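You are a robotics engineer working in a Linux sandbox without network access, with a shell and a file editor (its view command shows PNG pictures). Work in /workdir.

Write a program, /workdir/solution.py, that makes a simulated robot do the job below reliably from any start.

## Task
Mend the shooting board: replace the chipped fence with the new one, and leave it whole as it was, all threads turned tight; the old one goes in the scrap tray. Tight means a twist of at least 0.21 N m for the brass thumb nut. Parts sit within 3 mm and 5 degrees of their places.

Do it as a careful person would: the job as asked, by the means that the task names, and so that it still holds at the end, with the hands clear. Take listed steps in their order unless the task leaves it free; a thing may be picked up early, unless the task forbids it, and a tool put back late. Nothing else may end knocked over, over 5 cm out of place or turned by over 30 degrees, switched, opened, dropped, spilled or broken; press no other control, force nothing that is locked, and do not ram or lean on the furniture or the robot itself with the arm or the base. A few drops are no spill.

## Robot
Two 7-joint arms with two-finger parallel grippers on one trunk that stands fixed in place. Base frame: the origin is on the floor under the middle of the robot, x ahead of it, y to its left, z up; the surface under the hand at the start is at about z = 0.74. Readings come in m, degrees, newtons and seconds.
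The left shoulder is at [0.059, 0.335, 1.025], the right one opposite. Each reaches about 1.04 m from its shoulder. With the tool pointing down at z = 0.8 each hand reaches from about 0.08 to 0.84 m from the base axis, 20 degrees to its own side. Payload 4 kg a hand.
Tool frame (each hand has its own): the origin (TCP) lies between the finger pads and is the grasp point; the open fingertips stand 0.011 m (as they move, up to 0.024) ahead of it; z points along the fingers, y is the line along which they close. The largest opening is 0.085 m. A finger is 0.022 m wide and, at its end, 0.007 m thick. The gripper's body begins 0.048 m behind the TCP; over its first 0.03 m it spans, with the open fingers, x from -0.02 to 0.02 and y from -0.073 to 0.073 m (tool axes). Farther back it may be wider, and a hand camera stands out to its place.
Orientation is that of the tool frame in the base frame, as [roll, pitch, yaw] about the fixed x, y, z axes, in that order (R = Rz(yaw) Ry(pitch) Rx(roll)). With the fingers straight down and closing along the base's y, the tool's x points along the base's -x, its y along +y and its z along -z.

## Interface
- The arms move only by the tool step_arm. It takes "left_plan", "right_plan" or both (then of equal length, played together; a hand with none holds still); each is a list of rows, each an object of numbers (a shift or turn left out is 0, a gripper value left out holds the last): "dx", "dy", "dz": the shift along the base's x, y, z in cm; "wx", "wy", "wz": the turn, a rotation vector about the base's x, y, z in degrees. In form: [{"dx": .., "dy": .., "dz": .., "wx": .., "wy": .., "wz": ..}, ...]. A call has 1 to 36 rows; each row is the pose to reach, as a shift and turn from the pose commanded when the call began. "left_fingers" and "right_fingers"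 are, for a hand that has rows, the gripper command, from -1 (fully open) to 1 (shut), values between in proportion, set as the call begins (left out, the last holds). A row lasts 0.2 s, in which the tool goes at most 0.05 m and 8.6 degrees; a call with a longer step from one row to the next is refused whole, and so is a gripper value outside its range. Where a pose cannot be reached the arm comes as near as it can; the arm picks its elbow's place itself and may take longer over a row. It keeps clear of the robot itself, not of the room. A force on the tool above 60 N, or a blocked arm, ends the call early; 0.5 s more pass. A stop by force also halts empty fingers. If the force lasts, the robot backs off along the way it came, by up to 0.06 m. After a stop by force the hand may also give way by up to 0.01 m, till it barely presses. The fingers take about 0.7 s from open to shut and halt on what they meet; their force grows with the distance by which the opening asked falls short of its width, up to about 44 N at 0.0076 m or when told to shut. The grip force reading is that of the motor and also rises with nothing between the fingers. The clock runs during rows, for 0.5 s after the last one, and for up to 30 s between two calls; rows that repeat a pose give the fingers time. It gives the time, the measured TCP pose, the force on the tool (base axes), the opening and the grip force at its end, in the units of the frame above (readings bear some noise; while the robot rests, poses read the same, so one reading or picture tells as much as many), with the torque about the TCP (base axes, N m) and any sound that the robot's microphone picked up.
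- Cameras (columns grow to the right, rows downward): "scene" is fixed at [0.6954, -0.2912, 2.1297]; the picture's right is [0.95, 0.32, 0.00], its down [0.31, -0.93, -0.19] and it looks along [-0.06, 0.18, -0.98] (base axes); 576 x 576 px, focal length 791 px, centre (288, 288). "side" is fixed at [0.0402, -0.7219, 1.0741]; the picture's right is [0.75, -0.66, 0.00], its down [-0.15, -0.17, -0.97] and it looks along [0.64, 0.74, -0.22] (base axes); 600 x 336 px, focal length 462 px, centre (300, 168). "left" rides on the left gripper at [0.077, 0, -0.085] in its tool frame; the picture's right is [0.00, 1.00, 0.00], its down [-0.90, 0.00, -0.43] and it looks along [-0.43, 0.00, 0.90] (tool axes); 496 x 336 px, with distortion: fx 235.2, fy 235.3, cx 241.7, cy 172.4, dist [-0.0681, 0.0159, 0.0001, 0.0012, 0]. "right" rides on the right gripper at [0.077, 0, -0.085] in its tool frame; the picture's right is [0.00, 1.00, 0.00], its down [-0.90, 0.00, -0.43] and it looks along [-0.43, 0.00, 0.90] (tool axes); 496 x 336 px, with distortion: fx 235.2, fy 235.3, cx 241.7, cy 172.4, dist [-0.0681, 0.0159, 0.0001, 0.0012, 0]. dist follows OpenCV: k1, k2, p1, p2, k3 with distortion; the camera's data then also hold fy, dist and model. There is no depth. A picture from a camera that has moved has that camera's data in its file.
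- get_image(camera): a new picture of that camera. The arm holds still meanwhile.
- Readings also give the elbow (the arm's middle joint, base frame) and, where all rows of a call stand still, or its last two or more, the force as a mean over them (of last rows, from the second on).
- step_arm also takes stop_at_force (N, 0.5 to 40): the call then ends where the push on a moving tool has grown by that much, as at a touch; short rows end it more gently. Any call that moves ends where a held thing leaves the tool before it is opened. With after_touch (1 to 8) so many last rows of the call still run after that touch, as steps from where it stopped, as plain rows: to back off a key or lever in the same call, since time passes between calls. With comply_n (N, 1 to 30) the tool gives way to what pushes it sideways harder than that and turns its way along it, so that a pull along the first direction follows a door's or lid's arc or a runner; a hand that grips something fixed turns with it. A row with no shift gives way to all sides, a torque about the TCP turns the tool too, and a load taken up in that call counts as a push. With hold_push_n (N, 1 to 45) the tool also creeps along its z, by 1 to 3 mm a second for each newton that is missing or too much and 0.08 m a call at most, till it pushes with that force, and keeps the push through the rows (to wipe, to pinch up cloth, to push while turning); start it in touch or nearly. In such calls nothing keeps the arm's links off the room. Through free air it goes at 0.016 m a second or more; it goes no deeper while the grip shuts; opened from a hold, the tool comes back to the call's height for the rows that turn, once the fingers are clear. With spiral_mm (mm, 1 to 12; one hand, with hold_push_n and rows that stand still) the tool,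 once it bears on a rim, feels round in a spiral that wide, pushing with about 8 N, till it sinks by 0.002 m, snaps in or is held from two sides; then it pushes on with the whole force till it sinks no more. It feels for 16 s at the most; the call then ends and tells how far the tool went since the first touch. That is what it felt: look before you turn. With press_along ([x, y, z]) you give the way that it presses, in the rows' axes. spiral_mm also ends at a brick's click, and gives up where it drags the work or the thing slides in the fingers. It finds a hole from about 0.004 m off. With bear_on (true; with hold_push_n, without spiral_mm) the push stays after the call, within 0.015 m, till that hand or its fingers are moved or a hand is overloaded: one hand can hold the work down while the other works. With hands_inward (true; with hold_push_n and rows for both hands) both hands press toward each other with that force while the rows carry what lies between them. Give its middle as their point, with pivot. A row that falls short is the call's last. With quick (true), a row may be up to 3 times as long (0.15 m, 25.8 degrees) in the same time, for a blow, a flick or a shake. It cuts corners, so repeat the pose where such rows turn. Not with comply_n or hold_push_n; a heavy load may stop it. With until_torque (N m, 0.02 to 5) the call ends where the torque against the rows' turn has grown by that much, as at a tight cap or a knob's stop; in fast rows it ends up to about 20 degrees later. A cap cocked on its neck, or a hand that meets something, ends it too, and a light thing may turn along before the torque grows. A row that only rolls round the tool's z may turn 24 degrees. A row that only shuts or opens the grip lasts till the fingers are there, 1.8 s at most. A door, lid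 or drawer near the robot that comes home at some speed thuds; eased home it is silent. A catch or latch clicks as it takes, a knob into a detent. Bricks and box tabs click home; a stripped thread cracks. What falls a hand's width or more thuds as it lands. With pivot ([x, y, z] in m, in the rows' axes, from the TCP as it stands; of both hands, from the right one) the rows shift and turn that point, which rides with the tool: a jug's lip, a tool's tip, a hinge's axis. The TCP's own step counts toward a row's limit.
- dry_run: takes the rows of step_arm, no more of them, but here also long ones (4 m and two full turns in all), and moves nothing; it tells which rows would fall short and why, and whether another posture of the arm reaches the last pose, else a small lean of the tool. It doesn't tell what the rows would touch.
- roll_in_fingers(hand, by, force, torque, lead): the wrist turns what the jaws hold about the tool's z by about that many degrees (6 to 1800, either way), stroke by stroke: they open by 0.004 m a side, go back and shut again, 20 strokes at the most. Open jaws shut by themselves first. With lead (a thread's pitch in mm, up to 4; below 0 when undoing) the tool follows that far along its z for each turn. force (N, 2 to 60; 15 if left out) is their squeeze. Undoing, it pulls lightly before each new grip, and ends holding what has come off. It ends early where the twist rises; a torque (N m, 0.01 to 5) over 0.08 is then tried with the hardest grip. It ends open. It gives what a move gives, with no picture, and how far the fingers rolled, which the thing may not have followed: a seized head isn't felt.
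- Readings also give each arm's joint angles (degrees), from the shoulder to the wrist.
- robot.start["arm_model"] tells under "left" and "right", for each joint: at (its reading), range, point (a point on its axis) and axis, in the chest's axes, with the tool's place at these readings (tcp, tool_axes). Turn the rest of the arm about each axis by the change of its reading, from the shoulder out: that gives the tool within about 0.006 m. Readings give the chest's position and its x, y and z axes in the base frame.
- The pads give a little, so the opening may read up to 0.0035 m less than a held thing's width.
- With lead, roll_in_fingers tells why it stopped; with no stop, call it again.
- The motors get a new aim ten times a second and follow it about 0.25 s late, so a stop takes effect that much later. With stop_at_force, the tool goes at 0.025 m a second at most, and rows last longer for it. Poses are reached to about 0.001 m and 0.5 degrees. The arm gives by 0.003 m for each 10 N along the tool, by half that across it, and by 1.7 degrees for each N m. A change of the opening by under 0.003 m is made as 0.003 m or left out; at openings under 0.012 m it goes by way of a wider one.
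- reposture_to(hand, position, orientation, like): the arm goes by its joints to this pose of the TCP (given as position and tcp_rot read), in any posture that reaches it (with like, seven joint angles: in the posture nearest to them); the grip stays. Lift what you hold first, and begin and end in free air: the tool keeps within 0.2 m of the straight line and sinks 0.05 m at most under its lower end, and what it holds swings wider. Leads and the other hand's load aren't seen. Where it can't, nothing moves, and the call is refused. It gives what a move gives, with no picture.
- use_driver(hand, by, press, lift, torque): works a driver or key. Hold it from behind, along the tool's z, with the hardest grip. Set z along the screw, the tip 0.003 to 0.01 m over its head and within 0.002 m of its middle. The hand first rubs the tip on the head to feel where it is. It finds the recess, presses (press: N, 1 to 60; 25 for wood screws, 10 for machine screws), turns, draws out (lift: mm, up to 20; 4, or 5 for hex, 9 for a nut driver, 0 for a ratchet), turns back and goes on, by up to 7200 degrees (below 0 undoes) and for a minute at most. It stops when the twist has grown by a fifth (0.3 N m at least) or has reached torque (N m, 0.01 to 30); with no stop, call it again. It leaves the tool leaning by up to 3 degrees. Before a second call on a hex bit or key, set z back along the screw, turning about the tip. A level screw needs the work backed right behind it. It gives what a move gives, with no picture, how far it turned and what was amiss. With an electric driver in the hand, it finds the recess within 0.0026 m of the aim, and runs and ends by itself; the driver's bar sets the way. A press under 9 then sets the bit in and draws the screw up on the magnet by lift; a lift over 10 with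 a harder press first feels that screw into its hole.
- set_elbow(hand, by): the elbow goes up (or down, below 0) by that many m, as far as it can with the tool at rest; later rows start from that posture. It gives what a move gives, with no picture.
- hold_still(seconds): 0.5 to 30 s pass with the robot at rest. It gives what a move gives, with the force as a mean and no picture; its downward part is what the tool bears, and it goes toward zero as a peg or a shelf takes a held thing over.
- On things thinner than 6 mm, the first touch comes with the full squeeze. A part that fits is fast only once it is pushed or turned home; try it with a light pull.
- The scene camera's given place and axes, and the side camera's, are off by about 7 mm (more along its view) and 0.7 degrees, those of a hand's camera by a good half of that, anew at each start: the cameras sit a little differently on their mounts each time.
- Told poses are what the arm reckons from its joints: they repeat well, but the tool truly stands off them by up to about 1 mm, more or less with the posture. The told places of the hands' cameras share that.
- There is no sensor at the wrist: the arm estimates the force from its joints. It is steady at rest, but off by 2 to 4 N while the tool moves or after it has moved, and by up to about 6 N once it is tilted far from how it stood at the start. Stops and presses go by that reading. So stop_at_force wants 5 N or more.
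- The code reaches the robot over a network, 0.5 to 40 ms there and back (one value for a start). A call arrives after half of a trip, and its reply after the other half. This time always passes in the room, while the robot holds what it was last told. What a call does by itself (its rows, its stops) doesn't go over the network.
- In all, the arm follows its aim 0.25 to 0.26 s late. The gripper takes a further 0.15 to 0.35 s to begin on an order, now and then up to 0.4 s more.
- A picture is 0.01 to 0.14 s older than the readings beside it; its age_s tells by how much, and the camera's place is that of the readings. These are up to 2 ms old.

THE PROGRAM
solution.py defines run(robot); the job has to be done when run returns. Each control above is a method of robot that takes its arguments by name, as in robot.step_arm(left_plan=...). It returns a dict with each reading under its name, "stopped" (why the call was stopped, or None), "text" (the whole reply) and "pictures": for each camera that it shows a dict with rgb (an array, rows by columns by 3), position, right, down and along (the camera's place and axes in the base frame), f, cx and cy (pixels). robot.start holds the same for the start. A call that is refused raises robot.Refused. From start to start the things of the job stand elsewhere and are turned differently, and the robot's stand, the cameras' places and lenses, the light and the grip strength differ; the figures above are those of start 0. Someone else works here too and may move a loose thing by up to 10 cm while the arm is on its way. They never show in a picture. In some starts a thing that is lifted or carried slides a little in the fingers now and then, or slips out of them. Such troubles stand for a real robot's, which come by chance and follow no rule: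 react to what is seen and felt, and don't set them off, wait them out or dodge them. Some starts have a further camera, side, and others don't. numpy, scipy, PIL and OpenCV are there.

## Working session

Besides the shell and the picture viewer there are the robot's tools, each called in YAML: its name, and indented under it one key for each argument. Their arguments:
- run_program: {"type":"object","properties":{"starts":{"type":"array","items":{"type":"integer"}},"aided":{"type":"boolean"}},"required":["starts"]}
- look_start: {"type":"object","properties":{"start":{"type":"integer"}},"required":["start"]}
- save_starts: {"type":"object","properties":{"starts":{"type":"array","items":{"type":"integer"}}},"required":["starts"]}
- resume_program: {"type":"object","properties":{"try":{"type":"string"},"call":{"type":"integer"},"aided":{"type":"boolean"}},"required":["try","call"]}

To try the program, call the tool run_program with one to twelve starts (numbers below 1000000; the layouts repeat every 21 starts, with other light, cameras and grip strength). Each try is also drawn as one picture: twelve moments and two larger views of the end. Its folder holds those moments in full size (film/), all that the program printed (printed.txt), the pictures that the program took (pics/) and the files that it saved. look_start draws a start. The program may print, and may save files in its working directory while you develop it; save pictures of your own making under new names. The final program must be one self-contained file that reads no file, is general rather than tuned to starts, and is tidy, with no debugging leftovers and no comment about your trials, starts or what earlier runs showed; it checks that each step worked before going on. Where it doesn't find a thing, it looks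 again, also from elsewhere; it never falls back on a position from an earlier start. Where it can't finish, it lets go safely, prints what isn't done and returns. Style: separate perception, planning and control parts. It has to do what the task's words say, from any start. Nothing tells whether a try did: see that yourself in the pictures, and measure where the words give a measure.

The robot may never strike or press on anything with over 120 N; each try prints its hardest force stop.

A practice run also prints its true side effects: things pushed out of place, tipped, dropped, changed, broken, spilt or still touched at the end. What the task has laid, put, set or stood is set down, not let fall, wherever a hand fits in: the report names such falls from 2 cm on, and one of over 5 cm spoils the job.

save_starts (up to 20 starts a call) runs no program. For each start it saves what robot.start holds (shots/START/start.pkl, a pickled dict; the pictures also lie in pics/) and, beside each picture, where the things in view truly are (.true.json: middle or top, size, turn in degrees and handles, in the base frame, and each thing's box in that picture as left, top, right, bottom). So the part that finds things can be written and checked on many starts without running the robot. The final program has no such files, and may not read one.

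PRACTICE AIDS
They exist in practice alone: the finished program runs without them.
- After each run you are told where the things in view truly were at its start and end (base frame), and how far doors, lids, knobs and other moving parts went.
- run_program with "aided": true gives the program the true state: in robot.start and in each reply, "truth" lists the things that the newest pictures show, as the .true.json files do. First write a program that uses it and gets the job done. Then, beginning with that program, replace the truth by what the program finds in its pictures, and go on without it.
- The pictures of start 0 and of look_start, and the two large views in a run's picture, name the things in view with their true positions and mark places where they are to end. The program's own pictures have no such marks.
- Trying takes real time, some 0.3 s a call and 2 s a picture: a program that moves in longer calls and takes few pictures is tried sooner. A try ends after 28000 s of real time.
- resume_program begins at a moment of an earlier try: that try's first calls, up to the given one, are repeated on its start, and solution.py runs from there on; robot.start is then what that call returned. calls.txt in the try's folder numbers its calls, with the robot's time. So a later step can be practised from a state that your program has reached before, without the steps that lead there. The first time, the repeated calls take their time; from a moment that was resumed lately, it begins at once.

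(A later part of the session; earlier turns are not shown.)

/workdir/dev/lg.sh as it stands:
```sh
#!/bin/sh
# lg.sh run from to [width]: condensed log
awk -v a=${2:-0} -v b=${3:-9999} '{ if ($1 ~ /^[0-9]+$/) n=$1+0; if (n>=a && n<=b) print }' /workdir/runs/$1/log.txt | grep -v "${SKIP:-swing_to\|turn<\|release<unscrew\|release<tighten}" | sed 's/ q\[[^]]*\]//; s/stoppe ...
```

```bash
cd /workdir; ls; ls src dev; wc -l src/*; dev/lg.sh 027_start55 350 760 220 | head -300
```

```text
dev
old
out
pics
runs
shots
solution.py
src
start0
dev:
base.py
base2.py
base3.py
build.sh
colstat.py
ed.py
hooks.py
lg.sh
log.sh
mont.py
show.py
sum.sh
summ.py
t1.py
t10.py
t11.py
t12.py
t13.py
t13c.py
t2.py
t20.py
t21.py
t22.py
t23.py
t24.py
t3.py
t30.py
t4.py
t5.py
t6.py
t7.py
t8.py
t9.py
t_util.py
tile.py
x_break.py
x_inject.py
x_look.py
x_short.py

src:
p1_geometry.py
p2_perception.py
p3_planning.py
p4_control.py
p5_job.py
  204 src/p1_geometry.py
  419 src/p2_perception.py
  257 src/p3_planning.py
  196 src/p4_control.py
  700 src/p5_job.py
 1776 total
 351 649s l travel<park<fit_block n2 p[384.3,335.6,1035.4] h-0 e[0.2,0.1,-0.1,0.3,0.1,-0.2] F[0.1,0.1,1.4] Tz-0.03 o85.3/0  
 352 652s r travel<_overviews<search n12 p[662.5,-63.3,967.3] h24 e[0.3,0.0,-0.2,0.2,-0.0,-0.0] F[0.4,-0.6,-1.8] Tz0.05 o85.3/0  
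 353 PIC right new[670,-35,784]/90/0 bar[658,-64,785]/84/90 nut[630,36,780]/39/0 nut[648,-98,786]/-5/90 chi[646,297,758]/-90/0 board[640,35,781]/-90/0 tray[645,297,756]/-90/0
       fit is_seen_at clamping bar s0.04 c0.00/0.39 m[669.2,-38.1,803.3] y-0.0 t0 d[0.0,-4.2,-0.1,0.0,0.0,-0.1]
       fit settled clamping bar s0.64 c0.95/0.00 m[657.2,-63.0,784.9] y0.6 t90 d[0.1,1.3,-0.4,-0.0,0.2,1.4]
       discover clamping bar s0.64 c0.95/0.00 m[657.3,-62.9,785.4] y0.6 t90 2.6s
 354 657s r travel<_overviews<search n8 p[513.4,-50.4,1083.9] h-0 e[0.2,-0.4,-0.6,0.1,-0.2,-0.3] F[1.0,0.3,-0.1] Tz0.06 o85.3/0  
 355 PIC right new[670,-35,784]/90/0 bar[658,-64,785]/84/90 nut[630,36,780]/39/0 nut[648,-98,786]/-5/90 chi[646,297,758]/-90/0 board[640,35,781]/-90/0 tray[645,297,756]/-90/0
       fit is_seen_at clamping bar s0.44 c0.00/0.00 m[668.7,-29.0,802.8] y-0.1 t0 d[-0.4,4.9,-0.5,-0.0,0.1,-0.2]
       fit settled clamping bar s0.94 c0.83/0.00 m[672.9,-62.8,786.2] y1.8 t90 d[2.1,-0.9,0.9,0.0,-0.1,-0.7]
       discover clamping bar s0.94 c0.83/0.00 m[673.2,-62.9,785.4] y1.8 t90 2.6s
 356 662s r travel<find<pick n8 p[672.9,-62.2,855.6] h2 e[-0.3,0.7,-0.8,-0.2,0.1,-0.1] F[-0.2,-0.4,-0.3] Tz0.12 o52.5/0  
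 357 PIC right new[670,-35,784]/90/0 bar[658,-64,785]/84/90 nut[630,36,780]/39/0 nut[648,-98,786]/-5/90 chi[646,297,758]/-90/0 board[640,35,781]/-90/0 tray[645,297,756]/-90/0
       fit is_seen_at clamping bar s0.41 c0.00/0.00 m[669.0,-31.7,804.0] y0.0 t0 d[-0.2,2.3,0.6,-0.0,0.0,-0.1]
       fit see_lying clamping bar s0.44 c0.88/0.00 m[674.1,-61.7,792.0] y1.5 t90 d[0.9,1.1,6.7,-0.0,0.4,-0.3]
       fit settled clamping bar s0.38 c0.93/0.00 m[669.9,-62.9,783.7] y1.0 t90 d[-0.7,-0.9,-1.7,0.1,-0.1,-0.6]
       fit settled clamping bar s0.94 c0.85/0.00 m[656.6,-63.0,784.8] y0.8 t90 d[-1.8,0.1,-0.5,-0.0,0.1,0.1]
       discover clamping bar s0.94 c0.85/0.00 m[656.9,-63.0,785.4] y0.8 t90 2.4s
 358 666s r travel<find<pick n2 p[656.8,-63.4,857.4] h1 e[-0.1,-0.4,1.0,-0.2,-0.0,0.4] F[0.5,0.7,-1.5] Tz0.03 o52.5/0  
 359 PIC right new[670,-35,784]/90/0 bar[658,-64,785]/84/90 nut[630,36,780]/39/0 nut[648,-98,786]/-5/90 chi[646,297,758]/-90/0 board[640,35,781]/-90/0 tray[645,297,756]/-90/0
       fit is_seen_at clamping bar s0.35 c0.00/0.00 m[669.2,-32.3,805.2] y0.1 t0 d[-0.1,1.6,1.9,-0.0,0.5,0.0]
       fit see_lying clamping bar s0.74 c0.92/0.01 m[657.1,-63.3,784.1] y0.8 t90 d[0.2,-0.3,-1.3,-0.0,1.1,-0.0]
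       fit settled clamping bar s0.82 c0.92/0.01 m[656.8,-63.3,784.7] y0.8 t90 d[-0.9,-0.0,-0.7,0.0,0.2,-0.0]
       fit settled clamping bar s0.61 c0.94/0.00 m[660.9,-63.2,783.8] y0.8 t90 d[0.1,0.1,-1.6,0.0,0.1,0.2]
       discover clamping bar s0.98 c0.92/0.00 m[660.0,-63.4,783.6] y0.6 t89 2.4s
 360 670s r travel<find<set_right n4 p[637.0,-92.1,859.1] h22 e[-0.1,0.1,0.4,0.0,0.2,-0.1] F[0.4,-0.3,-0.9] Tz0.04 o55.1/0  
 361 PIC right new[670,-35,784]/90/0 bar[658,-64,785]/84/90 nut[630,36,780]/39/0 nut[648,-98,786]/-5/90 chi[646,297,758]/-90/0 board[640,35,781]/-90/0 tray[645,297,756]/-90/0
       fit see_lying nut s0.29 c0.41/0.00 m[638.2,-96.9,788.1] y-61.2 t90 d[1.3,-1.7,0.4,0.0,-0.0,-0.0]
       fit settled nut s0.40 c0.32/0.00 m[637.5,-97.2,787.5] y84.5 t90 d[-0.3,-0.1,0.2,0.0,-0.0,-0.0]
       fit settled nut s0.92 c0.86/0.00 m[647.3,-97.6,787.2] y-99.6 t90 d[0.1,0.1,-0.0,-0.0,0.0,-0.0]
       discover nut s0.92 c0.86/0.00 m[647.3,-97.6,787.3] y85.2 t90 0.8s
 362 674s r travel<reach_down<take n12 p[648.7,-88.7,842.1] h85 e[0.7,0.5,-0.2,-0.1,0.1,-0.1] F[0.4,0.4,-0.5] Tz-0.05 o48.4/0  
 363 677s r move<reach_down<take n9 p[647.8,-89.6,804.2] h85 e[-0.2,-0.4,-0.1,-0.1,0.1,-0.2] F[-0.5,-1.2,-1.2] Tz0.09 o48.4/0  
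 364 678s r set_fingers<grip<take n1 p[647.7,-89.6,804.2] h85 e[-0.3,-0.4,-0.1,-0.1,0.1,-0.2] F[-0.7,-1.4,-1.2] Tz0.08 o28.7/36  
 365 678s r lift<take<set_right n1 p[647.8,-89.6,804.2] h85 e[0.1,0.0,-0.1,-0.1,0.1,-0.2] F[-0.8,-1.3,-1.3] Tz0.08 o28.7/36  
 366 681s r move<lift<take n10 p[648.0,-89.7,844.7] h85 e[0.3,-0.1,0.2,0.0,0.1,-0.2] F[-0.1,-0.4,-2.0] Tz-0.03 o28.7/36  
 367 PIC right new[670,-35,784]/90/0 bar[658,-64,785]/-18/90 nut[630,36,780]/39/0 nut[647,-98,827]/-5/90 chi[646,297,758]/-90/0 board[640,35,781]/-90/0 tray[645,297,756]/-90/0
       fit see_load nut s0.88 c0.81/0.00 m[646.8,-97.5,827.8] y85.0 t90 d[-0.5,0.1,0.0,0.0,-0.0,-0.0]
 368 686s r travel<carry_over<put n24 p[440.1,44.7,778.5] h76 e[-0.1,0.2,0.5,0.1,-0.1,0.0] F[2.0,-0.4,-0.7] Tz-0.02 o28.7/36  
 369 PIC right new[670,-35,784]/90/0 bar[658,-64,785]/-18/90 nut[630,36,780]/39/0 nut[445,62,770]/61/0 chi[646,297,758]/-90/0 board[640,35,781]/-90/0 tray[645,297,756]/-90/0
       fit see_load nut s0.97 c1.00/0.00 m[444.1,61.5,768.9] y75.7 t0 d[0.3,0.2,-1.7,-0.1,0.0,-0.0]
 370 689s r move<touch_down<set_down n11 p[440.4,44.5,760.0] h76 e[0.4,0.1,0.0,-0.5,0.0,0.0] F[1.7,-1.3,0.0] Tz0.09 o28.7/36  STOP9 the force on the tool changed by as much as was asked
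 371 690s r ease_down<touch_down<set_down n1 p[440.3,44.5,760.1] h76 e[0.3,0.1,1.6,-0.5,0.0,0.0] F[2.1,-0.9,2.4] Tz0.07 o28.7/36  
 372 690s r ease_down<touch_down<set_down n1 p[440.4,44.6,759.5] h76 e[0.4,0.2,2.5,-0.8,0.1,0.1] F[1.3,-0.4,5.8] Tz-0.12 o28.7/36  
 373 692s r move<set_down<put n2 p[440.3,44.5,760.1] h76 e[0.3,0.1,1.1,-0.5,-0.0,0.1] F[1.5,-0.8,3.0] Tz0.0 o28.7/35  
 374 693s r set_fingers<release<set_down n1 p[440.3,44.4,759.9] h76 e[0.3,0.0,0.9,-0.6,0.0,0.2] F[1.8,-0.6,-1.0] Tz0.01 o40.3/0  
 375 694s r move<back_off<set_down n5 p[427.4,-6.0,777.9] h76 e[0.1,-0.3,0.0,0.1,-0.0,0.1] F[2.8,1.4,-0.6] Tz0.09 o40.3/0  
 376 PIC right new[670,-35,784]/90/0 bar[658,-64,785]/-18/90 nut[630,36,780]/39/0 nut[444,61,748]/61/0 chi[646,297,758]/-90/0 board[640,35,781]/-90/0 tray[645,297,756]/-90/0
       fit see_lying nut s0.97 c1.00/0.00 m[443.3,62.3,746.5] y75.6 t0 d[-0.6,1.2,-2.0,-0.0,0.0,0.0]
       fit settled nut s0.98 c1.00/0.00 m[443.0,61.3,747.5] y67.1 t0 d[0.2,0.9,-1.0,-0.1,0.0,-0.0]
 377 701s r travel<find<pick n25 p[660.2,-64.0,854.6] h1 e[0.2,-0.6,-0.0,-0.2,-0.1,0.2] F[-0.1,0.9,-0.6] Tz-0.01 o52.5/0  
 378 PIC right new[670,-35,784]/90/0 bar[658,-64,785]/-18/90 nut[630,36,780]/39/0 nut[444,61,748]/61/0 chi[646,297,758]/-90/0 board[640,35,781]/-90/0 tray[645,297,756]/-90/0
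       fit is_seen_at clamping bar s0.25 c0.00/0.00 m[668.9,-32.1,805.0] y0.1 t0 d[-0.3,1.9,1.6,-0.0,0.3,0.0]
       fit see_lying clamping bar s0.80 c0.90/0.00 m[660.7,-63.1,784.2] y0.7 t89 d[0.6,0.3,0.6,0.0,-0.1,0.1]
       fit settled clamping bar s0.38 c0.95/0.00 m[661.3,-63.0,783.8] y0.9 t90 d[0.0,0.1,-1.6,0.0,0.1,0.1]
       fit settled clamping bar s0.92 c0.91/0.02 m[657.2,-63.0,785.2] y0.8 t90 d[-2.1,0.1,-0.2,0.0,0.2,0.1]
       discover clamping bar s0.92 c0.91/0.02 m[657.3,-63.0,785.4] y0.8 t90 2.4s
 379 705s r set_fingers<drag<set_right n1 p[660.1,-64.0,855.0] h1 e[-0.0,-0.3,0.4,0.0,-0.1,0.1] F[-0.2,0.7,-0.7] Tz0.0 o0.0/28  
 380 706s r travel<drag<set_right n2 p[657.3,-62.3,838.4] h1 e[-0.0,0.7,-0.2,-0.1,-0.1,0.1] F[0.3,-0.8,0.0] Tz-0.08 o0.0/29  
 381 708s r move<touch_down<drag n8 p[657.4,-63.0,822.1] h1 e[0.1,-0.0,3.5,0.4,0.0,0.1] F[0.5,-0.3,3.2] Tz0.07 o0.0/28  
 382 709s r ease_down<touch_down<drag n1 p[657.4,-63.0,822.1] h1 e[0.1,-0.0,5.0,0.3,0.0,-0.0] F[-2.6,-1.6,6.4] Tz0.06 o0.0/26  
 383 710s r move<drag<set_right n2 p[657.4,-63.0,822.1] h1 e[0.1,-0.0,2.0,0.4,0.0,-0.0] F[0.8,0.1,2.0] Tz0.05 o0.0/29  
 384 713s r move<drag<set_right n11 p[634.7,-95.2,822.2] h1 e[0.4,0.5,2.1,0.3,0.0,0.1] F[1.9,1.5,2.0] Tz-0.02 o0.0/26  
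 385 714s r move<drag<set_right n2 p[634.7,-96.0,850.6] h1 e[0.4,-0.3,0.5,0.3,0.1,-0.0] F[0.0,-0.2,-0.6] Tz0.03 o0.0/28  
 386 715s r travel<find<pick n2 p[634.2,-95.7,855.9] h1 e[-0.1,-0.0,-0.5,0.3,0.2,0.1] F[0.9,-0.6,-1.4] Tz-0.03 o51.9/0  
 387 PIC right new[670,-35,784]/90/0 bar[636,-96,785]/-175/90 nut[630,36,780]/39/0 nut[444,61,748]/61/0 chi[646,297,758]/-90/0 board[640,35,781]/-90/0 tray[645,297,756]/-90/0
       fit is_seen_at clamping bar s0.00 c0.00/0.00 m[669.2,-34.8,803.2] y0.0 t0 d[0.0,-0.8,-0.1,0.0,0.1,-0.1]
       fit see_lying clamping bar s0.94 c0.91/0.00 m[634.9,-95.1,786.5] y2.6 t90 d[0.4,0.6,1.2,-0.0,-1.0,1.7]
       fit settled clamping bar s0.93 c0.92/0.00 m[635.0,-95.1,785.7] y2.6 t90 d[0.6,-0.0,0.3,-0.0,-0.1,0.0]
 388 718s r set_fingers<drag<set_right n1 p[634.2,-95.7,856.0] h1 e[-0.1,-0.0,-0.1,0.1,0.1,0.0] F[0.9,-0.7,-1.5] Tz-0.04 o0.0/27  
 389 719s r travel<drag<set_right n2 p[634.4,-95.6,839.2] h2 e[-0.4,-0.5,0.6,-0.1,-0.2,-0.2] F[0.9,-0.2,0.0] Tz-0.03 o0.0/26  
 390 721s r move<touch_down<drag n8 p[635.2,-95.5,822.3] h2 e[0.4,-0.4,3.7,0.0,-0.1,-0.2] F[-0.5,-1.6,4.8] Tz0.04 o0.0/26  
 391 722s r ease_down<touch_down<drag n1 p[635.2,-95.5,822.3] h2 e[0.4,-0.4,5.2,0.0,-0.1,-0.2] F[-2.0,-2.3,7.9] Tz0.05 o0.0/26  
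 392 723s r move<drag<set_right n2 p[635.2,-95.4,822.3] h2 e[0.4,-0.3,2.0,-0.1,-0.1,-0.2] F[-0.4,-1.8,3.5] Tz0.03 o0.0/25  
 393 726s r move<drag<set_right n11 p[599.1,-110.2,822.1] h2 e[1.1,0.6,1.8,0.0,-0.3,-0.2] F[3.0,0.0,3.4] Tz-0.08 o0.0/26  
 394 727s r move<drag<set_right n2 p[597.9,-111.0,850.5] h2 e[-0.1,-0.2,0.2,-0.1,-0.2,-0.2] F[0.2,-0.9,-0.7] Tz0.03 o0.0/26  
 395 728s r travel<find<pick n2 p[598.1,-110.6,856.7] h2 e[0.1,0.2,0.3,-0.1,-0.1,-0.3] F[0.4,-0.9,-1.3] Tz0.08 o51.6/0  
 396 PIC right new[670,-35,784]/90/0 bar[603,-109,785]/-178/90 nut[630,36,780]/39/0 nut[444,61,748]/61/0 chi[646,297,758]/-90/0 board[640,35,781]/-90/0 tray[645,297,756]/-90/0
       fit is_seen_at clamping bar s0.23 c0.00/0.00 m[669.4,-34.9,802.1] y-0.1 t0 d[0.3,-0.9,-1.2,-0.0,-0.1,-0.2]
       fit see_lying clamping bar s0.95 c0.96/0.00 m[602.3,-108.3,787.3] y2.9 t90 d[4.3,2.5,2.0,0.0,-1.7,0.3]
       fit settled clamping bar s0.93 c0.95/0.00 m[602.6,-108.3,786.1] y2.8 t90 d[1.2,0.1,0.7,0.0,-0.2,-0.0]
 397 731s r set_fingers<drag<set_right n1 p[598.2,-110.6,856.8] h2 e[0.2,0.1,0.3,-0.0,-0.1,-0.2] F[0.4,-0.8,-1.3] Tz0.07 o0.0/29  
 398 732s r travel<drag<set_right n2 p[602.8,-108.0,838.6] h3 e[0.5,0.3,-0.0,0.0,-0.1,-0.0] F[0.2,-0.6,-1.7] Tz-0.06 o0.0/29  
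 399 734s r move<touch_down<drag n8 p[602.5,-108.8,822.0] h3 e[0.2,-0.5,-0.0,-0.1,-0.1,-0.0] F[1.8,-1.2,-0.4] Tz0.07 o0.0/29  STOP8 the force on the tool changed by as much as was asked
 400 735s r ease_down<touch_down<drag n1 p[602.5,-108.8,822.0] h3 e[0.2,-0.5,1.5,0.0,-0.1,-0.0] F[1.1,-1.4,2.4] Tz0.1 o0.0/26  
 401 736s r ease_down<touch_down<drag n1 p[602.5,-108.8,822.0] h3 e[0.2,-0.5,3.0,0.0,-0.1,-0.0] F[0.3,-1.4,4.4] Tz0.08 o0.0/26  
 402 737s r move<drag<set_right n2 p[602.5,-108.8,822.0] h3 e[0.2,-0.5,2.0,0.0,-0.1,-0.0] F[0.9,-1.3,2.9] Tz0.09 o0.0/26  
 403 740s r move<drag<set_right n12 p[565.5,-124.0,821.7] h3 e[-0.1,0.0,1.7,0.0,-0.2,-0.0] F[-0.1,-0.1,2.3] Tz0.04 o0.0/26  
 404 741s r move<drag<set_right n2 p[565.6,-124.5,850.1] h3 e[0.0,-0.5,0.1,0.0,-0.2,-0.0] F[0.0,-1.1,-1.0] Tz0.02 o0.0/29  
 405 742s r travel<find<pick n2 p[565.7,-124.1,856.2] h3 e[0.2,-0.0,-0.2,0.0,-0.2,-0.0] F[-0.3,-0.3,-0.7] Tz-0.08 o51.6/0  
 406 PIC right new[670,-35,784]/90/0 bar[569,-124,783]/-180/90 nut[630,36,780]/39/0 nut[444,61,748]/61/0 chi[646,297,758]/-90/0 board[640,35,781]/-90/0 tray[645,297,756]/-90/0
       fit is_seen_at clamping bar s0.37 c0.00/0.00 m[669.2,-36.3,802.5] y0.0 t0 d[0.1,-2.3,-0.9,0.0,0.0,-0.1]
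       fit see_lying clamping bar s0.67 c0.86/0.00 m[567.2,-122.6,787.6] y2.7 t90 d[1.6,1.5,2.2,0.1,-1.5,-0.1]
       fit settled clamping bar s0.26 c0.91/0.05 m[560.9,-122.5,773.5] y3.2 t90 d[0.5,0.5,0.1,0.0,-0.0,0.5]
       fit settled clamping bar s0.18 c0.95/0.00 m[565.8,-123.3,773.4] y2.0 t90 d[-0.6,0.3,0.0,-0.0,-0.1,-0.7]
       discover clamping bar s0.81 c1.00/0.00 m[570.7,-123.3,782.9] y2.7 t87 2.2s
 407 747s r set_fingers<drag<set_right n1 p[565.7,-124.2,856.1] h3 e[0.1,-0.1,-0.2,0.0,-0.1,-0.0] F[-0.4,-0.4,-0.6] Tz-0.08 o0.0/29  
 408 748s r travel<drag<set_right n2 p[571.0,-123.8,854.8] h3 e[0.3,-0.5,0.1,0.0,-0.2,0.1] F[0.0,0.1,-0.9] Tz0.05 o0.0/29  
 409 750s r move<touch_down<drag n8 p[570.4,-123.5,834.6] h3 e[-0.3,-0.2,-0.1,0.0,-0.2,0.1] F[-0.6,-1.5,-0.1] Tz0.11 o0.0/29  
 410 751s r ease_down<touch_down<drag n1 p[570.7,-123.7,833.1] h3 e[0.0,-0.4,-0.1,0.0,-0.2,0.1] F[0.1,-1.4,-1.0] Tz0.07 o0.0/29  
 411 752s r ease_down<touch_down<drag n1 p[570.5,-123.7,831.6] h3 e[-0.2,-0.4,-0.1,0.0,-0.2,0.1] F[0.1,-0.7,-0.6] Tz0.05 o0.0/28  
 412 753s r move<drag<set_right n2 p[570.3,-123.7,829.5] h3 e[-0.4,-0.4,-0.1,0.0,-0.2,0.1] F[0.2,-0.8,-0.9] Tz0.1 o0.0/29  
 413 756s r move<drag<set_right n12 p[555.5,-86.5,829.6] h3 e[0.5,-0.0,0.0,0.0,-0.1,0.1] F[1.0,0.2,-0.7] Tz0.15 o0.0/29  
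 414 756s r move<drag<set_right n2 p[555.5,-87.0,859.9] h3 e[0.5,-0.5,0.3,0.0,-0.1,0.0] F[0.1,-1.0,-1.8] Tz-0.05 o0.0/29  
 415 758s r travel<find<pick n2 p[554.8,-86.2,854.5] h3 e[-0.2,0.3,-0.2,-0.1,-0.0,0.0] F[0.0,-0.7,-1.1] Tz0.02 o51.6/0  
 416 PIC right new[670,-35,784]/90/0 bar[569,-124,783]/-180/90 nut[630,36,780]/39/0 nut[444,61,748]/61/0 chi[646,297,758]/-90/0 board[640,35,781]/-90/0 tray[645,297,756]/-90/0
       fit is_seen_at clamping bar s0.12 c0.00/0.00 m[668.7,-33.8,804.0] y0.1 t0 d[-0.5,0.2,0.6,-0.0,0.0,-0.1]
       fit see_lying clamping bar s0.12 c0.00/0.00 m[551.9,-85.0,780.7] y2.4 t87 d[-3.1,1.4,-2.2,0.0,-0.0,-0.2]
       fit settled clamping bar s0.16 c0.00/0.00 m[547.8,-84.9,772.6] y2.2 t90 d[-0.5,0.4,-0.8,0.0,-0.1,-0.2]
       fit settled clamping bar s0.31 c0.92/0.00 m[574.9,-123.3,782.8] y-0.1 t90 d[0.5,-0.3,-0.7,0.1,-0.3,-1.0]
       discover clamping bar s0.66 c0.95/0.00 m[574.5,-123.0,783.5] y0.9 t89 2.2s
 417 762s r travel<find<pick n3 p[573.9,-122.8,854.9] h1 e[-0.6,0.2,0.4,-0.2,-0.0,-0.0] F[-0.1,-0.9,-1.0] Tz-0.01 o51.6/0  
 418 PIC right new[670,-35,784]/90/0 bar[569,-124,783]/-180/90 nut[630,36,780]/39/0 nut[444,61,748]/61/0 chi[646,297,758]/-90/0 board[640,35,781]/-90/0 tray[645,297,756]/-90/0
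       fit is_seen_at clamping bar s0.15 c0.00/0.00 m[669.2,-35.9,802.4] y0.0 t0 d[0.1,-2.0,-0.9,-0.0,-0.0,-0.1]
       fit see_lying clamping bar s0.42 c0.83/0.00 m[575.9,-121.9,784.4] y2.0 t90 d[1.5,1.1,1.0,-0.1,-0.2,1.1]
       fit settled clamping bar s0.45 c0.78/0.00 m[576.2,-122.0,784.7] y2.0 t90 d[0.4,-0.1,0.2,-0.0,-0.1,-0.0]
       fit settled clamping bar s0.10 c0.92/0.04 m[565.2,-123.0,773.0] y2.1 t90 d[-0.7,0.1,-0.4,0.0,-0.1,-0.5]
< truncated lines 181-239 >
...0.2,-0.2,-0.1] F[0.9,-0.7,-1.5] Tz0.08 o0.0/29  
 450 815s r ease_down<touch_down<drag n1 p[568.6,-122.3,828.2] h3 e[-0.3,0.1,-0.2,0.1,-0.2,-0.1] F[0.5,-1.1,-1.5] Tz0.08 o0.0/29  
 451 816s r move<drag<set_right n2 p[568.2,-122.2,826.1] h3 e[-0.7,0.2,-0.1,0.1,-0.2,-0.1] F[0.1,-0.6,-1.0] Tz0.07 o0.0/29  
 452 819s r move<drag<set_right n12 p[592.6,-90.1,825.9] h3 e[-0.2,0.2,-0.3,0.1,-0.2,-0.1] F[-0.2,-1.6,-1.2] Tz0.07 o0.0/29  
 453 820s r move<drag<set_right n2 p[592.7,-90.4,856.7] h3 e[-0.1,-0.1,0.5,0.2,-0.3,-0.1] F[-0.4,-0.9,-1.8] Tz0.02 o0.0/29  
 454 822s r travel<find<pick n2 p[592.5,-90.1,855.4] h2 e[-0.3,0.2,0.1,0.0,-0.0,-0.1] F[0.4,-1.2,-0.6] Tz-0.04 o51.9/0  
 455 PIC right new[670,-35,784]/90/0 bar[569,-124,783]/-180/90 nut[630,36,780]/39/0 nut[444,61,748]/61/0 chi[646,297,758]/-90/0 board[640,35,781]/-90/0 tray[645,297,756]/-90/0
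       fit is_seen_at clamping bar s0.10 c0.00/0.00 m[669.4,-33.8,803.3] y-0.1 t0 d[0.2,0.1,-0.0,0.0,-0.0,-0.2]
       fit see_lying clamping bar s0.18 c0.00/0.00 m[593.9,-91.8,785.3] y2.4 t90 d[1.1,-1.5,1.1,0.1,-0.2,-0.1]
       fit settled clamping bar s0.17 c0.00/0.00 m[592.9,-92.0,785.8] y2.4 t90 d[-1.0,-0.2,0.4,0.0,0.0,-0.0]
       fit settled clamping bar s0.57 c0.89/0.00 m[558.6,-125.7,771.9] y0.4 t90 d[0.5,-0.2,-1.5,0.1,-0.3,-1.0]
       discover clamping bar s0.57 c0.89/0.00 m[558.6,-125.7,771.9] y0.4 t90 2.1s
 456 825s r travel<_overviews<search n4 p[592.5,-83.4,968.3] h25 e[-0.0,-0.0,0.8,0.2,0.1,0.3] F[-0.7,-0.2,-1.2] Tz0.12 o85.3/0  
 457 PIC right new[670,-35,784]/90/0 bar[569,-124,783]/-180/90 nut[630,36,780]/39/0 nut[444,61,748]/61/0 chi[646,297,758]/-90/0 board[640,35,781]/-90/0 tray[645,297,756]/-90/0
       fit is_seen_at clamping bar s0.00 c0.00/0.00 m[669.2,-33.3,803.4] y0.4 t0 d[-0.0,0.7,0.1,-0.0,-0.0,0.3]
       fit settled clamping bar s0.39 c0.79/0.02 m[565.9,-125.3,774.0] y1.8 t90 d[0.6,0.1,0.6,0.0,-0.2,-0.9]
       discover clamping bar s0.75 c0.98/0.00 m[568.9,-122.7,783.4] y2.7 t90 2.6s
 458 830s r travel<find<pick n5 p[569.1,-123.0,853.8] h3 e[0.2,-0.3,-0.6,-0.1,0.2,0.1] F[-1.7,0.1,-1.4] Tz0.06 o51.9/0  
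 459 PIC right new[670,-35,784]/90/0 bar[569,-124,783]/-180/90 nut[630,36,780]/39/0 nut[444,61,748]/61/0 chi[646,297,758]/-90/0 board[640,35,781]/-90/0 tray[645,297,756]/-90/0
       fit is_seen_at clamping bar s0.14 c0.00/0.00 m[668.5,-36.5,802.9] y0.0 t0 d[-0.6,-2.5,-0.5,-0.0,-0.1,-0.1]
       fit see_lying clamping bar s0.93 c0.95/0.00 m[568.5,-122.4,784.3] y2.6 t90 d[-0.3,0.3,0.9,-0.0,0.2,-0.0]
       fit settled clamping bar s0.47 c0.90/0.05 m[563.0,-122.4,773.1] y3.1 t90 d[-0.2,0.4,-0.3,-0.0,-0.0,0.5]
 460 834s r set_fingers<drag<set_right n1 p[569.2,-122.8,854.0] h3 e[0.2,0.1,-0.1,-0.1,0.1,0.2] F[-1.7,0.1,-1.3] Tz0.06 o0.0/30  
 461 834s r travel<drag<set_right n2 p[568.7,-121.9,850.7] h2 e[0.2,0.5,-0.5,0.0,-0.1,-0.1] F[-0.4,0.0,-1.4] Tz0.07 o0.0/30  
 462 837s r move<touch_down<drag n8 p[568.4,-122.5,831.1] h2 e[-0.1,-0.1,-0.1,0.0,-0.0,-0.1] F[-0.6,-0.7,-0.7] Tz0.09 o0.0/29  
 463 837s r ease_down<touch_down<drag n1 p[568.5,-122.3,830.3] h2 e[-0.0,0.1,0.6,0.0,-0.1,-0.1] F[-0.3,-0.5,-0.5] Tz0.04 o0.0/29  
 464 838s r ease_down<touch_down<drag n1 p[568.6,-122.6,828.0] h2 e[0.1,-0.2,-0.2,0.0,-0.0,-0.1] F[-0.8,-1.0,-1.2] Tz0.09 o0.0/29  
 465 839s r move<drag<set_right n2 p[568.5,-122.5,825.8] h2 e[-0.0,-0.1,-0.2,0.0,-0.1,-0.1] F[-0.3,-0.9,-1.2] Tz0.11 o0.0/29  
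 466 842s r move<drag<set_right n11 p[593.2,-91.3,826.0] h2 e[-0.1,-0.3,0.0,0.0,-0.1,-0.1] F[-0.3,-1.7,-1.7] Tz0.08 o0.0/29  
 467 843s r move<drag<set_right n2 p[593.4,-90.8,856.4] h3 e[0.1,0.2,0.4,0.1,-0.1,-0.1] F[0.5,-0.2,-2.7] Tz0.0 o0.0/29  
 468 845s r travel<find<pick n2 p[592.9,-91.4,855.4] h2 e[-0.4,-0.4,0.1,0.0,0.0,-0.1] F[-0.6,0.8,-1.5] Tz0.04 o51.9/0  
 469 PIC right new[670,-35,784]/90/0 bar[569,-124,783]/-180/90 nut[630,36,780]/39/0 nut[444,61,748]/61/0 chi[646,297,758]/-90/0 board[640,35,781]/-90/0 tray[645,297,756]/-90/0
       fit is_seen_at clamping bar s0.10 c0.00/0.00 m[669.5,-33.4,802.5] y-0.1 t0 d[0.4,0.5,-0.8,-0.0,-0.1,-0.2]
       fit see_lying clamping bar s0.17 c0.00/0.00 m[593.0,-92.9,784.7] y2.5 t90 d[-0.2,-2.0,0.4,0.0,0.4,-0.1]
       fit settled clamping bar s0.10 c0.00/0.00 m[593.7,-93.9,785.4] y2.6 t90 d[0.3,-1.0,-0.0,0.0,0.0,0.0]
       fit settled clamping bar s0.17 c0.77/0.00 m[578.4,-122.5,786.1] y0.3 t90 d[-0.8,0.0,0.9,0.0,-0.2,-0.7]
       discover clamping bar s0.51 c0.85/0.00 m[579.2,-122.5,785.2] y1.0 t89 2.2s
 470 848s r travel<_overviews<search n4 p[593.4,-98.0,968.5] h24 e[-0.2,-0.0,1.0,-0.1,-0.2,-0.2] F[1.1,-1.6,-1.6] Tz0.08 o84.7/0  
 471 PIC right new[670,-35,784]/90/0 bar[569,-124,783]/-180/90 nut[630,36,780]/39/0 nut[444,61,748]/61/0 chi[646,297,758]/-90/0 board[640,35,781]/-90/0 tray[645,297,756]/-90/0
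       fit is_seen_at clamping bar s0.04 c0.00/0.00 m[669.2,-30.3,803.6] y-0.1 t0 d[0.0,3.7,0.3,-0.0,0.0,-0.2]
       fit settled clamping bar s0.32 c0.95/0.00 m[565.1,-125.6,771.1] y0.5 t90 d[0.8,1.3,-0.2,-0.0,-0.2,-1.0]
       discover clamping bar s0.82 c0.97/0.00 m[564.5,-126.9,771.3] y1.5 t85 2.7s
 472 853s r travel<find<pick n5 p[564.9,-126.8,842.2] h2 e[0.4,0.1,-0.1,0.1,0.1,0.1] F[-1.4,-0.5,-0.6] Tz0.04 o51.9/0  
 473 PIC right new[670,-35,784]/90/0 bar[569,-124,783]/-180/90 nut[630,36,780]/39/0 nut[444,61,748]/61/0 chi[646,297,758]/-90/0 board[640,35,781]/-90/0 tray[645,297,756]/-90/0
       fit is_seen_at clamping bar s0.00 c0.00/0.00 m[669.4,-35.0,802.9] y0.2 t0 d[0.2,-1.0,-0.4,0.0,-0.1,0.1]
       fit see_lying clamping bar s0.48 c0.88/0.00 m[566.5,-122.9,776.5] y1.9 t85 d[1.9,4.0,5.2,-0.2,-0.6,0.4]
       fit settled clamping bar s0.33 c0.92/0.05 m[563.9,-122.9,773.0] y2.2 t90 d[-1.0,0.1,-0.4,-0.0,-0.0,0.3]
       fit settled clamping bar s0.47 c0.87/0.00 m[553.6,-123.3,772.7] y2.2 t90 d[-0.6,-0.1,-0.7,0.0,-0.0,-0.3]
       discover clamping bar s0.70 c0.97/0.00 m[558.7,-123.2,781.3] y2.5 t88 1.7s
 474 856s r travel<find<pick n3 p[558.0,-123.4,852.3] h3 e[-0.7,-0.2,-0.0,0.2,0.1,0.1] F[0.9,-1.2,-1.2] Tz0.0 o51.9/0  
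 475 PIC right new[670,-35,784]/90/0 bar[569,-124,783]/-180/90 nut[630,36,780]/39/0 nut[444,61,748]/61/0 chi[646,297,758]/-90/0 board[640,35,781]/-90/0 tray[645,297,756]/-90/0
       fit is_seen_at clamping bar s0.21 c0.00/0.00 m[669.7,-36.2,802.7] y0.2 t0 d[0.5,-2.2,-0.6,0.0,0.1,0.1]
       fit see_lying clamping bar s0.60 c0.98/0.00 m[561.4,-123.0,782.0] y2.7 t88 d[2.7,0.1,0.7,-0.1,1.1,0.2]
       fit settled clamping bar s0.53 c0.88/0.05 m[557.4,-123.1,774.6] y2.5 t90 d[0.1,0.2,1.2,0.0,0.0,-0.2]
       fit settled clamping bar s0.55 c0.94/0.05 m[565.0,-122.8,774.4] y2.4 t90 d[1.1,0.1,1.0,-0.0,0.0,-0.2]
       discover clamping bar s0.93 c0.98/0.00 m[568.8,-122.6,784.7] y2.6 t89 2.1s
 476 861s r set_fingers<drag<set_right n1 p[558.1,-123.5,852.3] h3 e[-0.2,-0.2,-0.0,-0.0,0.0,0.0] F[1.1,-1.3,-1.3] Tz0.0 o0.0/28  
 477 862s r travel<drag<set_right n2 p[569.0,-123.2,851.4] h3 e[0.2,-0.6,-0.8,0.1,0.1,-0.0] F[-0.5,-1.4,-0.6] Tz-0.01 o0.0/28  
 478 864s r move<touch_down<drag n8 p[569.3,-122.5,832.4] h3 e[0.5,0.1,0.2,-0.3,-0.2,-0.0] F[-0.7,-0.9,-0.3] Tz0.04 o0.0/28  
 479 865s r ease_down<touch_down<drag n1 p[569.4,-122.4,831.1] h3 e[0.6,0.2,0.4,-0.3,-0.2,-0.0] F[-0.7,-0.9,-0.9] Tz0.05 o0.0/28  
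 480 866s r ease_down<touch_down<drag n1 p[569.4,-122.5,829.4] h3 e[0.6,0.1,0.2,-0.3,-0.2,-0.0] F[-1.3,-1.4,-0.9] Tz0.07 o0.0/28  
 481 867s r move<drag<set_right n2 p[568.9,-121.8,827.2] h3 e[0.1,0.8,-0.2,-0.3,-0.2,-0.0] F[-0.8,-1.3,-1.1] Tz0.09 o0.0/28  
 482 870s r move<drag<set_right n12 p[593.1,-90.6,827.4] h3 e[0.3,-0.0,0.0,-0.3,-0.2,0.1] F[-0.6,-1.0,-1.1] Tz0.07 o0.0/28  
 483 870s r move<drag<set_right n2 p[592.3,-90.0,858.1] h3 e[-0.5,0.6,0.7,-0.2,-0.2,-0.0] F[0.0,-1.0,-2.4] Tz0.06 o0.0/28  
 484 872s r travel<find<pick n2 p[592.7,-90.3,855.4] h3 e[-0.1,0.3,-0.3,-0.3,-0.2,0.1] F[0.1,-1.1,-1.3] Tz0.05 o51.9/0  
 485 PIC right new[670,-35,784]/90/0 bar[569,-124,783]/-180/90 nut[630,36,780]/39/0 nut[444,61,748]/61/0 chi[646,297,758]/-90/0 board[640,35,781]/-90/0 tray[645,297,756]/-90/0
       fit is_seen_at clamping bar s0.03 c0.00/0.00 m[669.2,-33.6,803.2] y-0.0 t0 d[0.1,0.3,-0.2,-0.0,-0.0,-0.1]
       fit see_lying clamping bar s0.19 c0.00/0.00 m[590.3,-91.5,787.0] y2.2 t89 d[-2.5,-0.9,2.3,0.1,-0.2,-0.4]
       fit settled clamping bar s0.10 c0.00/0.00 m[589.2,-91.1,786.2] y2.1 t90 d[-0.3,0.4,0.8,-0.0,0.0,-0.1]
       fit settled clamping bar s0.66 c0.90/0.00 m[558.7,-125.4,771.8] y0.4 t90 d[0.5,-0.3,-1.6,0.1,-0.3,-1.0]
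       discover clamping bar s0.66 c0.90/0.00 m[558.7,-125.4,771.8] y0.4 t90 2.1s
 486 875s r travel<find<pick n3 p[559.1,-124.9,843.5] h1 e[0.4,0.5,0.7,0.1,-0.1,0.3] F[0.9,-0.5,-1.1] Tz0.04 o51.9/0  
 487 PIC right new[670,-35,784]/90/0 bar[569,-124,783]/-180/90 nut[630,36,780]/39/0 nut[444,61,748]/61/0 chi[646,297,758]/-90/0 board[640,35,781]/-90/0 tray[645,297,756]/-90/0
       fit is_seen_at clamping bar s0.22 c0.00/0.00 m[668.7,-36.4,803.7] y-0.1 t0 d[-0.5,-2.4,0.3,0.1,0.4,-0.2]
       fit see_lying clamping bar s0.52 c0.86/0.05 m[556.8,-123.1,774.2] y1.7 t90 d[-2.1,2.3,2.4,-0.0,1.2,1.3]
       fit settled clamping bar s0.56 c0.87/0.05 m[555.4,-123.2,774.1] y1.9 t90 d[-1.0,-0.1,0.7,-0.0,0.1,0.2]
       fit settled clamping bar s0.61 c0.94/0.05 m[565.1,-123.0,773.1] y2.1 t90 d[-1.0,0.2,-0.3,-0.0,-0.0,-0.3]
       discover clamping bar s0.61 c0.94/0.05 m[565.2,-123.0,773.4] y2.1 t90 2.1s
!!!! Trouble('there is no getting at the clamping bar')
==== fit the clamping bar at call 487 t=875 real=714
 488 879s l travel<park<fit_block n2 p[384.4,335.5,1035.4] h-0 e[0.3,0.0,-0.1,0.3,0.1,-0.2] F[0.6,-0.2,0.7] Tz-0.03 o85.3/0  
 489 880s r travel<find<pick n2 p[565.2,-122.8,844.0] h2 e[-0.0,0.2,-0.4,0.0,-0.1,-0.1] F[-0.7,-0.9,-1.8] Tz0.0 o51.9/0  
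 490 PIC right new[670,-35,784]/90/0 bar[569,-124,783]/-180/90 nut[630,36,780]/39/0 nut[444,61,748]/61/0 chi[646,297,758]/-90/0 board[640,35,781]/-90/0 tray[645,297,756]/-90/0
       fit is_seen_at clamping bar s0.19 c0.00/0.00 m[668.9,-35.2,803.6] y0.2 t0 d[-0.2,-1.2,0.2,0.0,0.0,0.1]
       fit see_lying clamping bar s0.65 c0.98/0.00 m[570.0,-123.0,773.9] y1.8 t90 d[4.9,0.0,0.5,0.1,-1.0,-0.3]
       fit settled clamping bar s0.65 c0.98/0.00 m[569.8,-123.1,772.7] y1.7 t90 d[-0.0,-0.1,-0.7,0.0,-0.0,-0.1]
       fit settled clamping bar s0.32 c0.93/0.04 m[565.3,-123.3,772.7] y1.8 t90 d[0.5,0.1,-0.7,0.0,-0.1,-0.8]
       discover clamping bar s0.75 c0.97/0.00 m[569.8,-123.1,783.5] y2.6 t87 2.2s
 491 885s r set_fingers<drag<set_right n1 p[565.2,-122.7,844.2] h2 e[-0.0,0.2,0.0,0.1,-0.0,-0.1] F[-0.7,-0.9,-1.7] Tz0.0 o0.0/26  
 492 886s r travel<drag<set_right n3 p[569.7,-123.4,853.0] h3 e[-0.1,-0.3,-0.4,0.1,-0.1,-0.1] F[-0.8,0.2,-1.2] Tz0.04 o0.0/25  
 493 889s r move<touch_down<drag n8 p[570.0,-122.8,833.8] h3 e[0.2,0.3,0.4,0.1,-0.1,-0.1] F[0.5,-0.3,-0.4] Tz0.0 o0.0/26  
 494 889s r ease_down<touch_down<drag n1 p[569.9,-123.0,831.9] h3 e[0.1,0.1,0.0,0.1,-0.1,-0.1] F[-0.3,-0.3,-0.2] Tz0.02 o0.0/25  
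 495 890s r ease_down<touch_down<drag n1 p[570.0,-122.9,830.9] h3 e[0.2,0.2,0.5,0.1,-0.1,-0.1] F[-0.5,-0.4,0.1] Tz0.06 o0.0/26  
 496 891s r move<drag<set_right n2 p[569.9,-123.2,829.4] h3 e[0.1,-0.1,0.5,0.1,-0.1,-0.1] F[-0.3,-0.5,-0.1] Tz0.1 o0.0/26  
 497 894s r move<drag<set_right n11 p[574.6,-83.5,828.7] h2 e[-0.0,-0.2,-0.2,0.0,-0.1,-0.1] F[-0.5,-1.3,-0.7] Tz0.07 o0.0/25  
 498 895s r move<drag<set_right n2 p[574.9,-83.2,859.6] h3 e[0.3,0.1,0.7,0.1,-0.2,-0.1] F[0.1,-1.6,-0.1] Tz-0.04 o0.0/26  
 499 896s r travel<find<pick n2 p[574.8,-83.2,855.0] h3 e[0.2,0.1,0.5,-0.2,0.2,-0.1] F[0.1,-0.7,-0.7] Tz-0.09 o51.9/0  
 500 PIC right new[670,-35,784]/90/0 bar[569,-124,783]/-180/90 nut[630,36,780]/39/0 nut[444,61,748]/61/0 chi[646,297,758]/-90/0 board[640,35,781]/-90/0 tray[645,297,756]/-90/0
       fit is_seen_at clamping bar s0.10 c0.00/0.00 m[669.5,-33.1,803.0] y-0.0 t0 d[0.3,0.9,-0.4,-0.0,-0.0,-0.1]
       fit see_lying clamping bar s0.08 c0.00/0.00 m[572.9,-82.9,784.8] y2.5 t87 d[-1.7,0.4,1.2,0.0,0.1,-0.1]
       fit settled clamping bar s0.11 c0.00/0.00 m[566.2,-83.8,773.9] y2.5 t90 d[-1.0,-0.5,0.5,0.0,0.0,-0.0]
       fit settled clamping bar s0.35 c0.98/0.17 m[560.2,-134.2,753.5] y0.2 t90 d[-1.0,-0.2,0.5,0.0,-0.2,-0.4]
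       discover clamping bar s0.62 c0.99/0.00 m[563.9,-132.3,758.6] y0.6 t84 2.0s
 501 900s r travel<find<pick n6 p[563.8,-132.5,829.4] h0 e[-0.1,-0.2,-0.2,-0.1,-0.0,-0.1] F[0.0,-0.1,-0.9] Tz0.03 o51.9/0  
 502 PIC right new[670,-35,784]/90/0 bar[569,-124,783]/-180/90 nut[630,36,780]/39/0 nut[444,61,748]/61/0 chi[646,297,758]/-90/0 board[640,35,781]/-90/0 tray[645,297,756]/-90/0
       fit is_seen_at clamping bar s0.04 c0.00/0.00 m[668.2,-34.2,804.7] y0.1 t0 d[-1.0,-0.3,1.4,-0.0,0.2,0.0]
       fit see_lying clamping bar s0.02 c0.39/0.39 m[563.7,-134.4,758.3] y0.5 t84 d[-0.2,-2.1,-0.4,0.0,0.2,-0.1]
       fit settled clamping bar s0.13 c0.18/0.26 m[561.5,-135.0,752.6] y0.5 t90 d[0.3,-0.4,-0.4,0.0,-0.0,0.0]
       fit settled clamping bar s0.44 c0.67/0.17 m[575.1,-119.8,772.9] y5.9 t90 d[-0.1,-0.2,-0.5,-0.0,-0.0,-0.5]
       discover clamping bar s0.44 c0.67/0.17 m[575.1,-119.8,772.9] y5.9 t90 1.5s
 503 903s r travel<_overviews<search n5 p[563.5,-125.6,967.9] h22 e[-0.5,-0.2,0.4,-0.1,-0.0,0.1] F[-0.3,-0.4,-1.5] Tz0.04 o85.3/0  
 504 PIC right new[670,-35,784]/90/0 bar[569,-124,783]/-180/90 nut[630,36,780]/39/0 nut[444,61,748]/61/0 chi[646,297,758]/-90/0 board[640,35,781]/-90/0 tray[645,297,756]/-90/0
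       fit is_seen_at clamping bar s0.10 c0.00/0.00 m[669.3,-31.8,803.6] y0.1 t0 d[0.1,2.2,0.2,-0.0,0.0,-0.0]
       fit settled clamping bar s0.93 c0.95/0.00 m[558.0,-127.3,751.4] y1.0 t90 d[0.4,0.2,-0.2,-0.0,-0.0,-0.1]
       discover clamping bar s0.93 c0.95/0.00 m[558.0,-127.3,751.4] y1.0 t90 2.9s
 505 908s r travel<find<pick n5 p[558.4,-127.0,821.9] h1 e[0.4,0.3,-0.5,0.1,0.0,-0.1] F[-0.9,-1.1,-1.5] Tz0.07 o51.9/0  
 506 PIC right new[670,-35,784]/90/0 bar[569,-124,783]/-180/90 nut[630,36,780]/39/0 nut[444,61,748]/61/0 chi[646,297,758]/-90/0 board[640,35,781]/-90/0 tray[645,297,756]/-90/0
       fit is_seen_at clamping bar s0.09 c0.00/0.00 m[669.4,-33.0,803.3] y-0.1 t0 d[0.2,1.0,-0.0,-0.0,0.0,-0.2]
       fit see_lying clamping bar s0.56 c0.72/0.00 m[554.3,-124.4,756.4] y1.4 t90 d[-3.8,2.9,4.9,-0.0,1.5,0.4]
       fit settled clamping bar s0.56 c0.69/0.00 m[553.6,-124.2,757.3] y1.6 t90 d[-0.7,0.2,0.9,-0.0,0.1,0.2]
       fit settled clamping bar s0.40 c0.79/0.05 m[563.5,-123.1,774.5] y2.3 t90 d[0.4,-0.3,1.1,-0.0,0.1,-0.3]
       discover clamping bar s0.98 c0.83/0.00 m[568.7,-122.8,783.8] y2.6 t89 2.4s
 507 912s r travel<find<pick n4 p[569.2,-123.1,855.1] h3 e[0.5,-0.3,0.3,0.1,-0.1,-0.1] F[-0.4,-0.9,-1.4] Tz-0.03 o51.9/0  
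 508 PIC right new[670,-35,784]/90/0 bar[569,-124,783]/-180/90 nut[630,36,780]/39/0 nut[444,61,748]/61/0 chi[646,297,758]/-90/0 board[640,35,781]/-90/0 tray[645,297,756]/-90/0
       fit is_seen_at clamping bar s0.17 c0.00/0.00 m[668.7,-36.5,803.0] y0.1 t0 d[-0.5,-2.5,-0.4,0.0,-0.0,-0.0]
```

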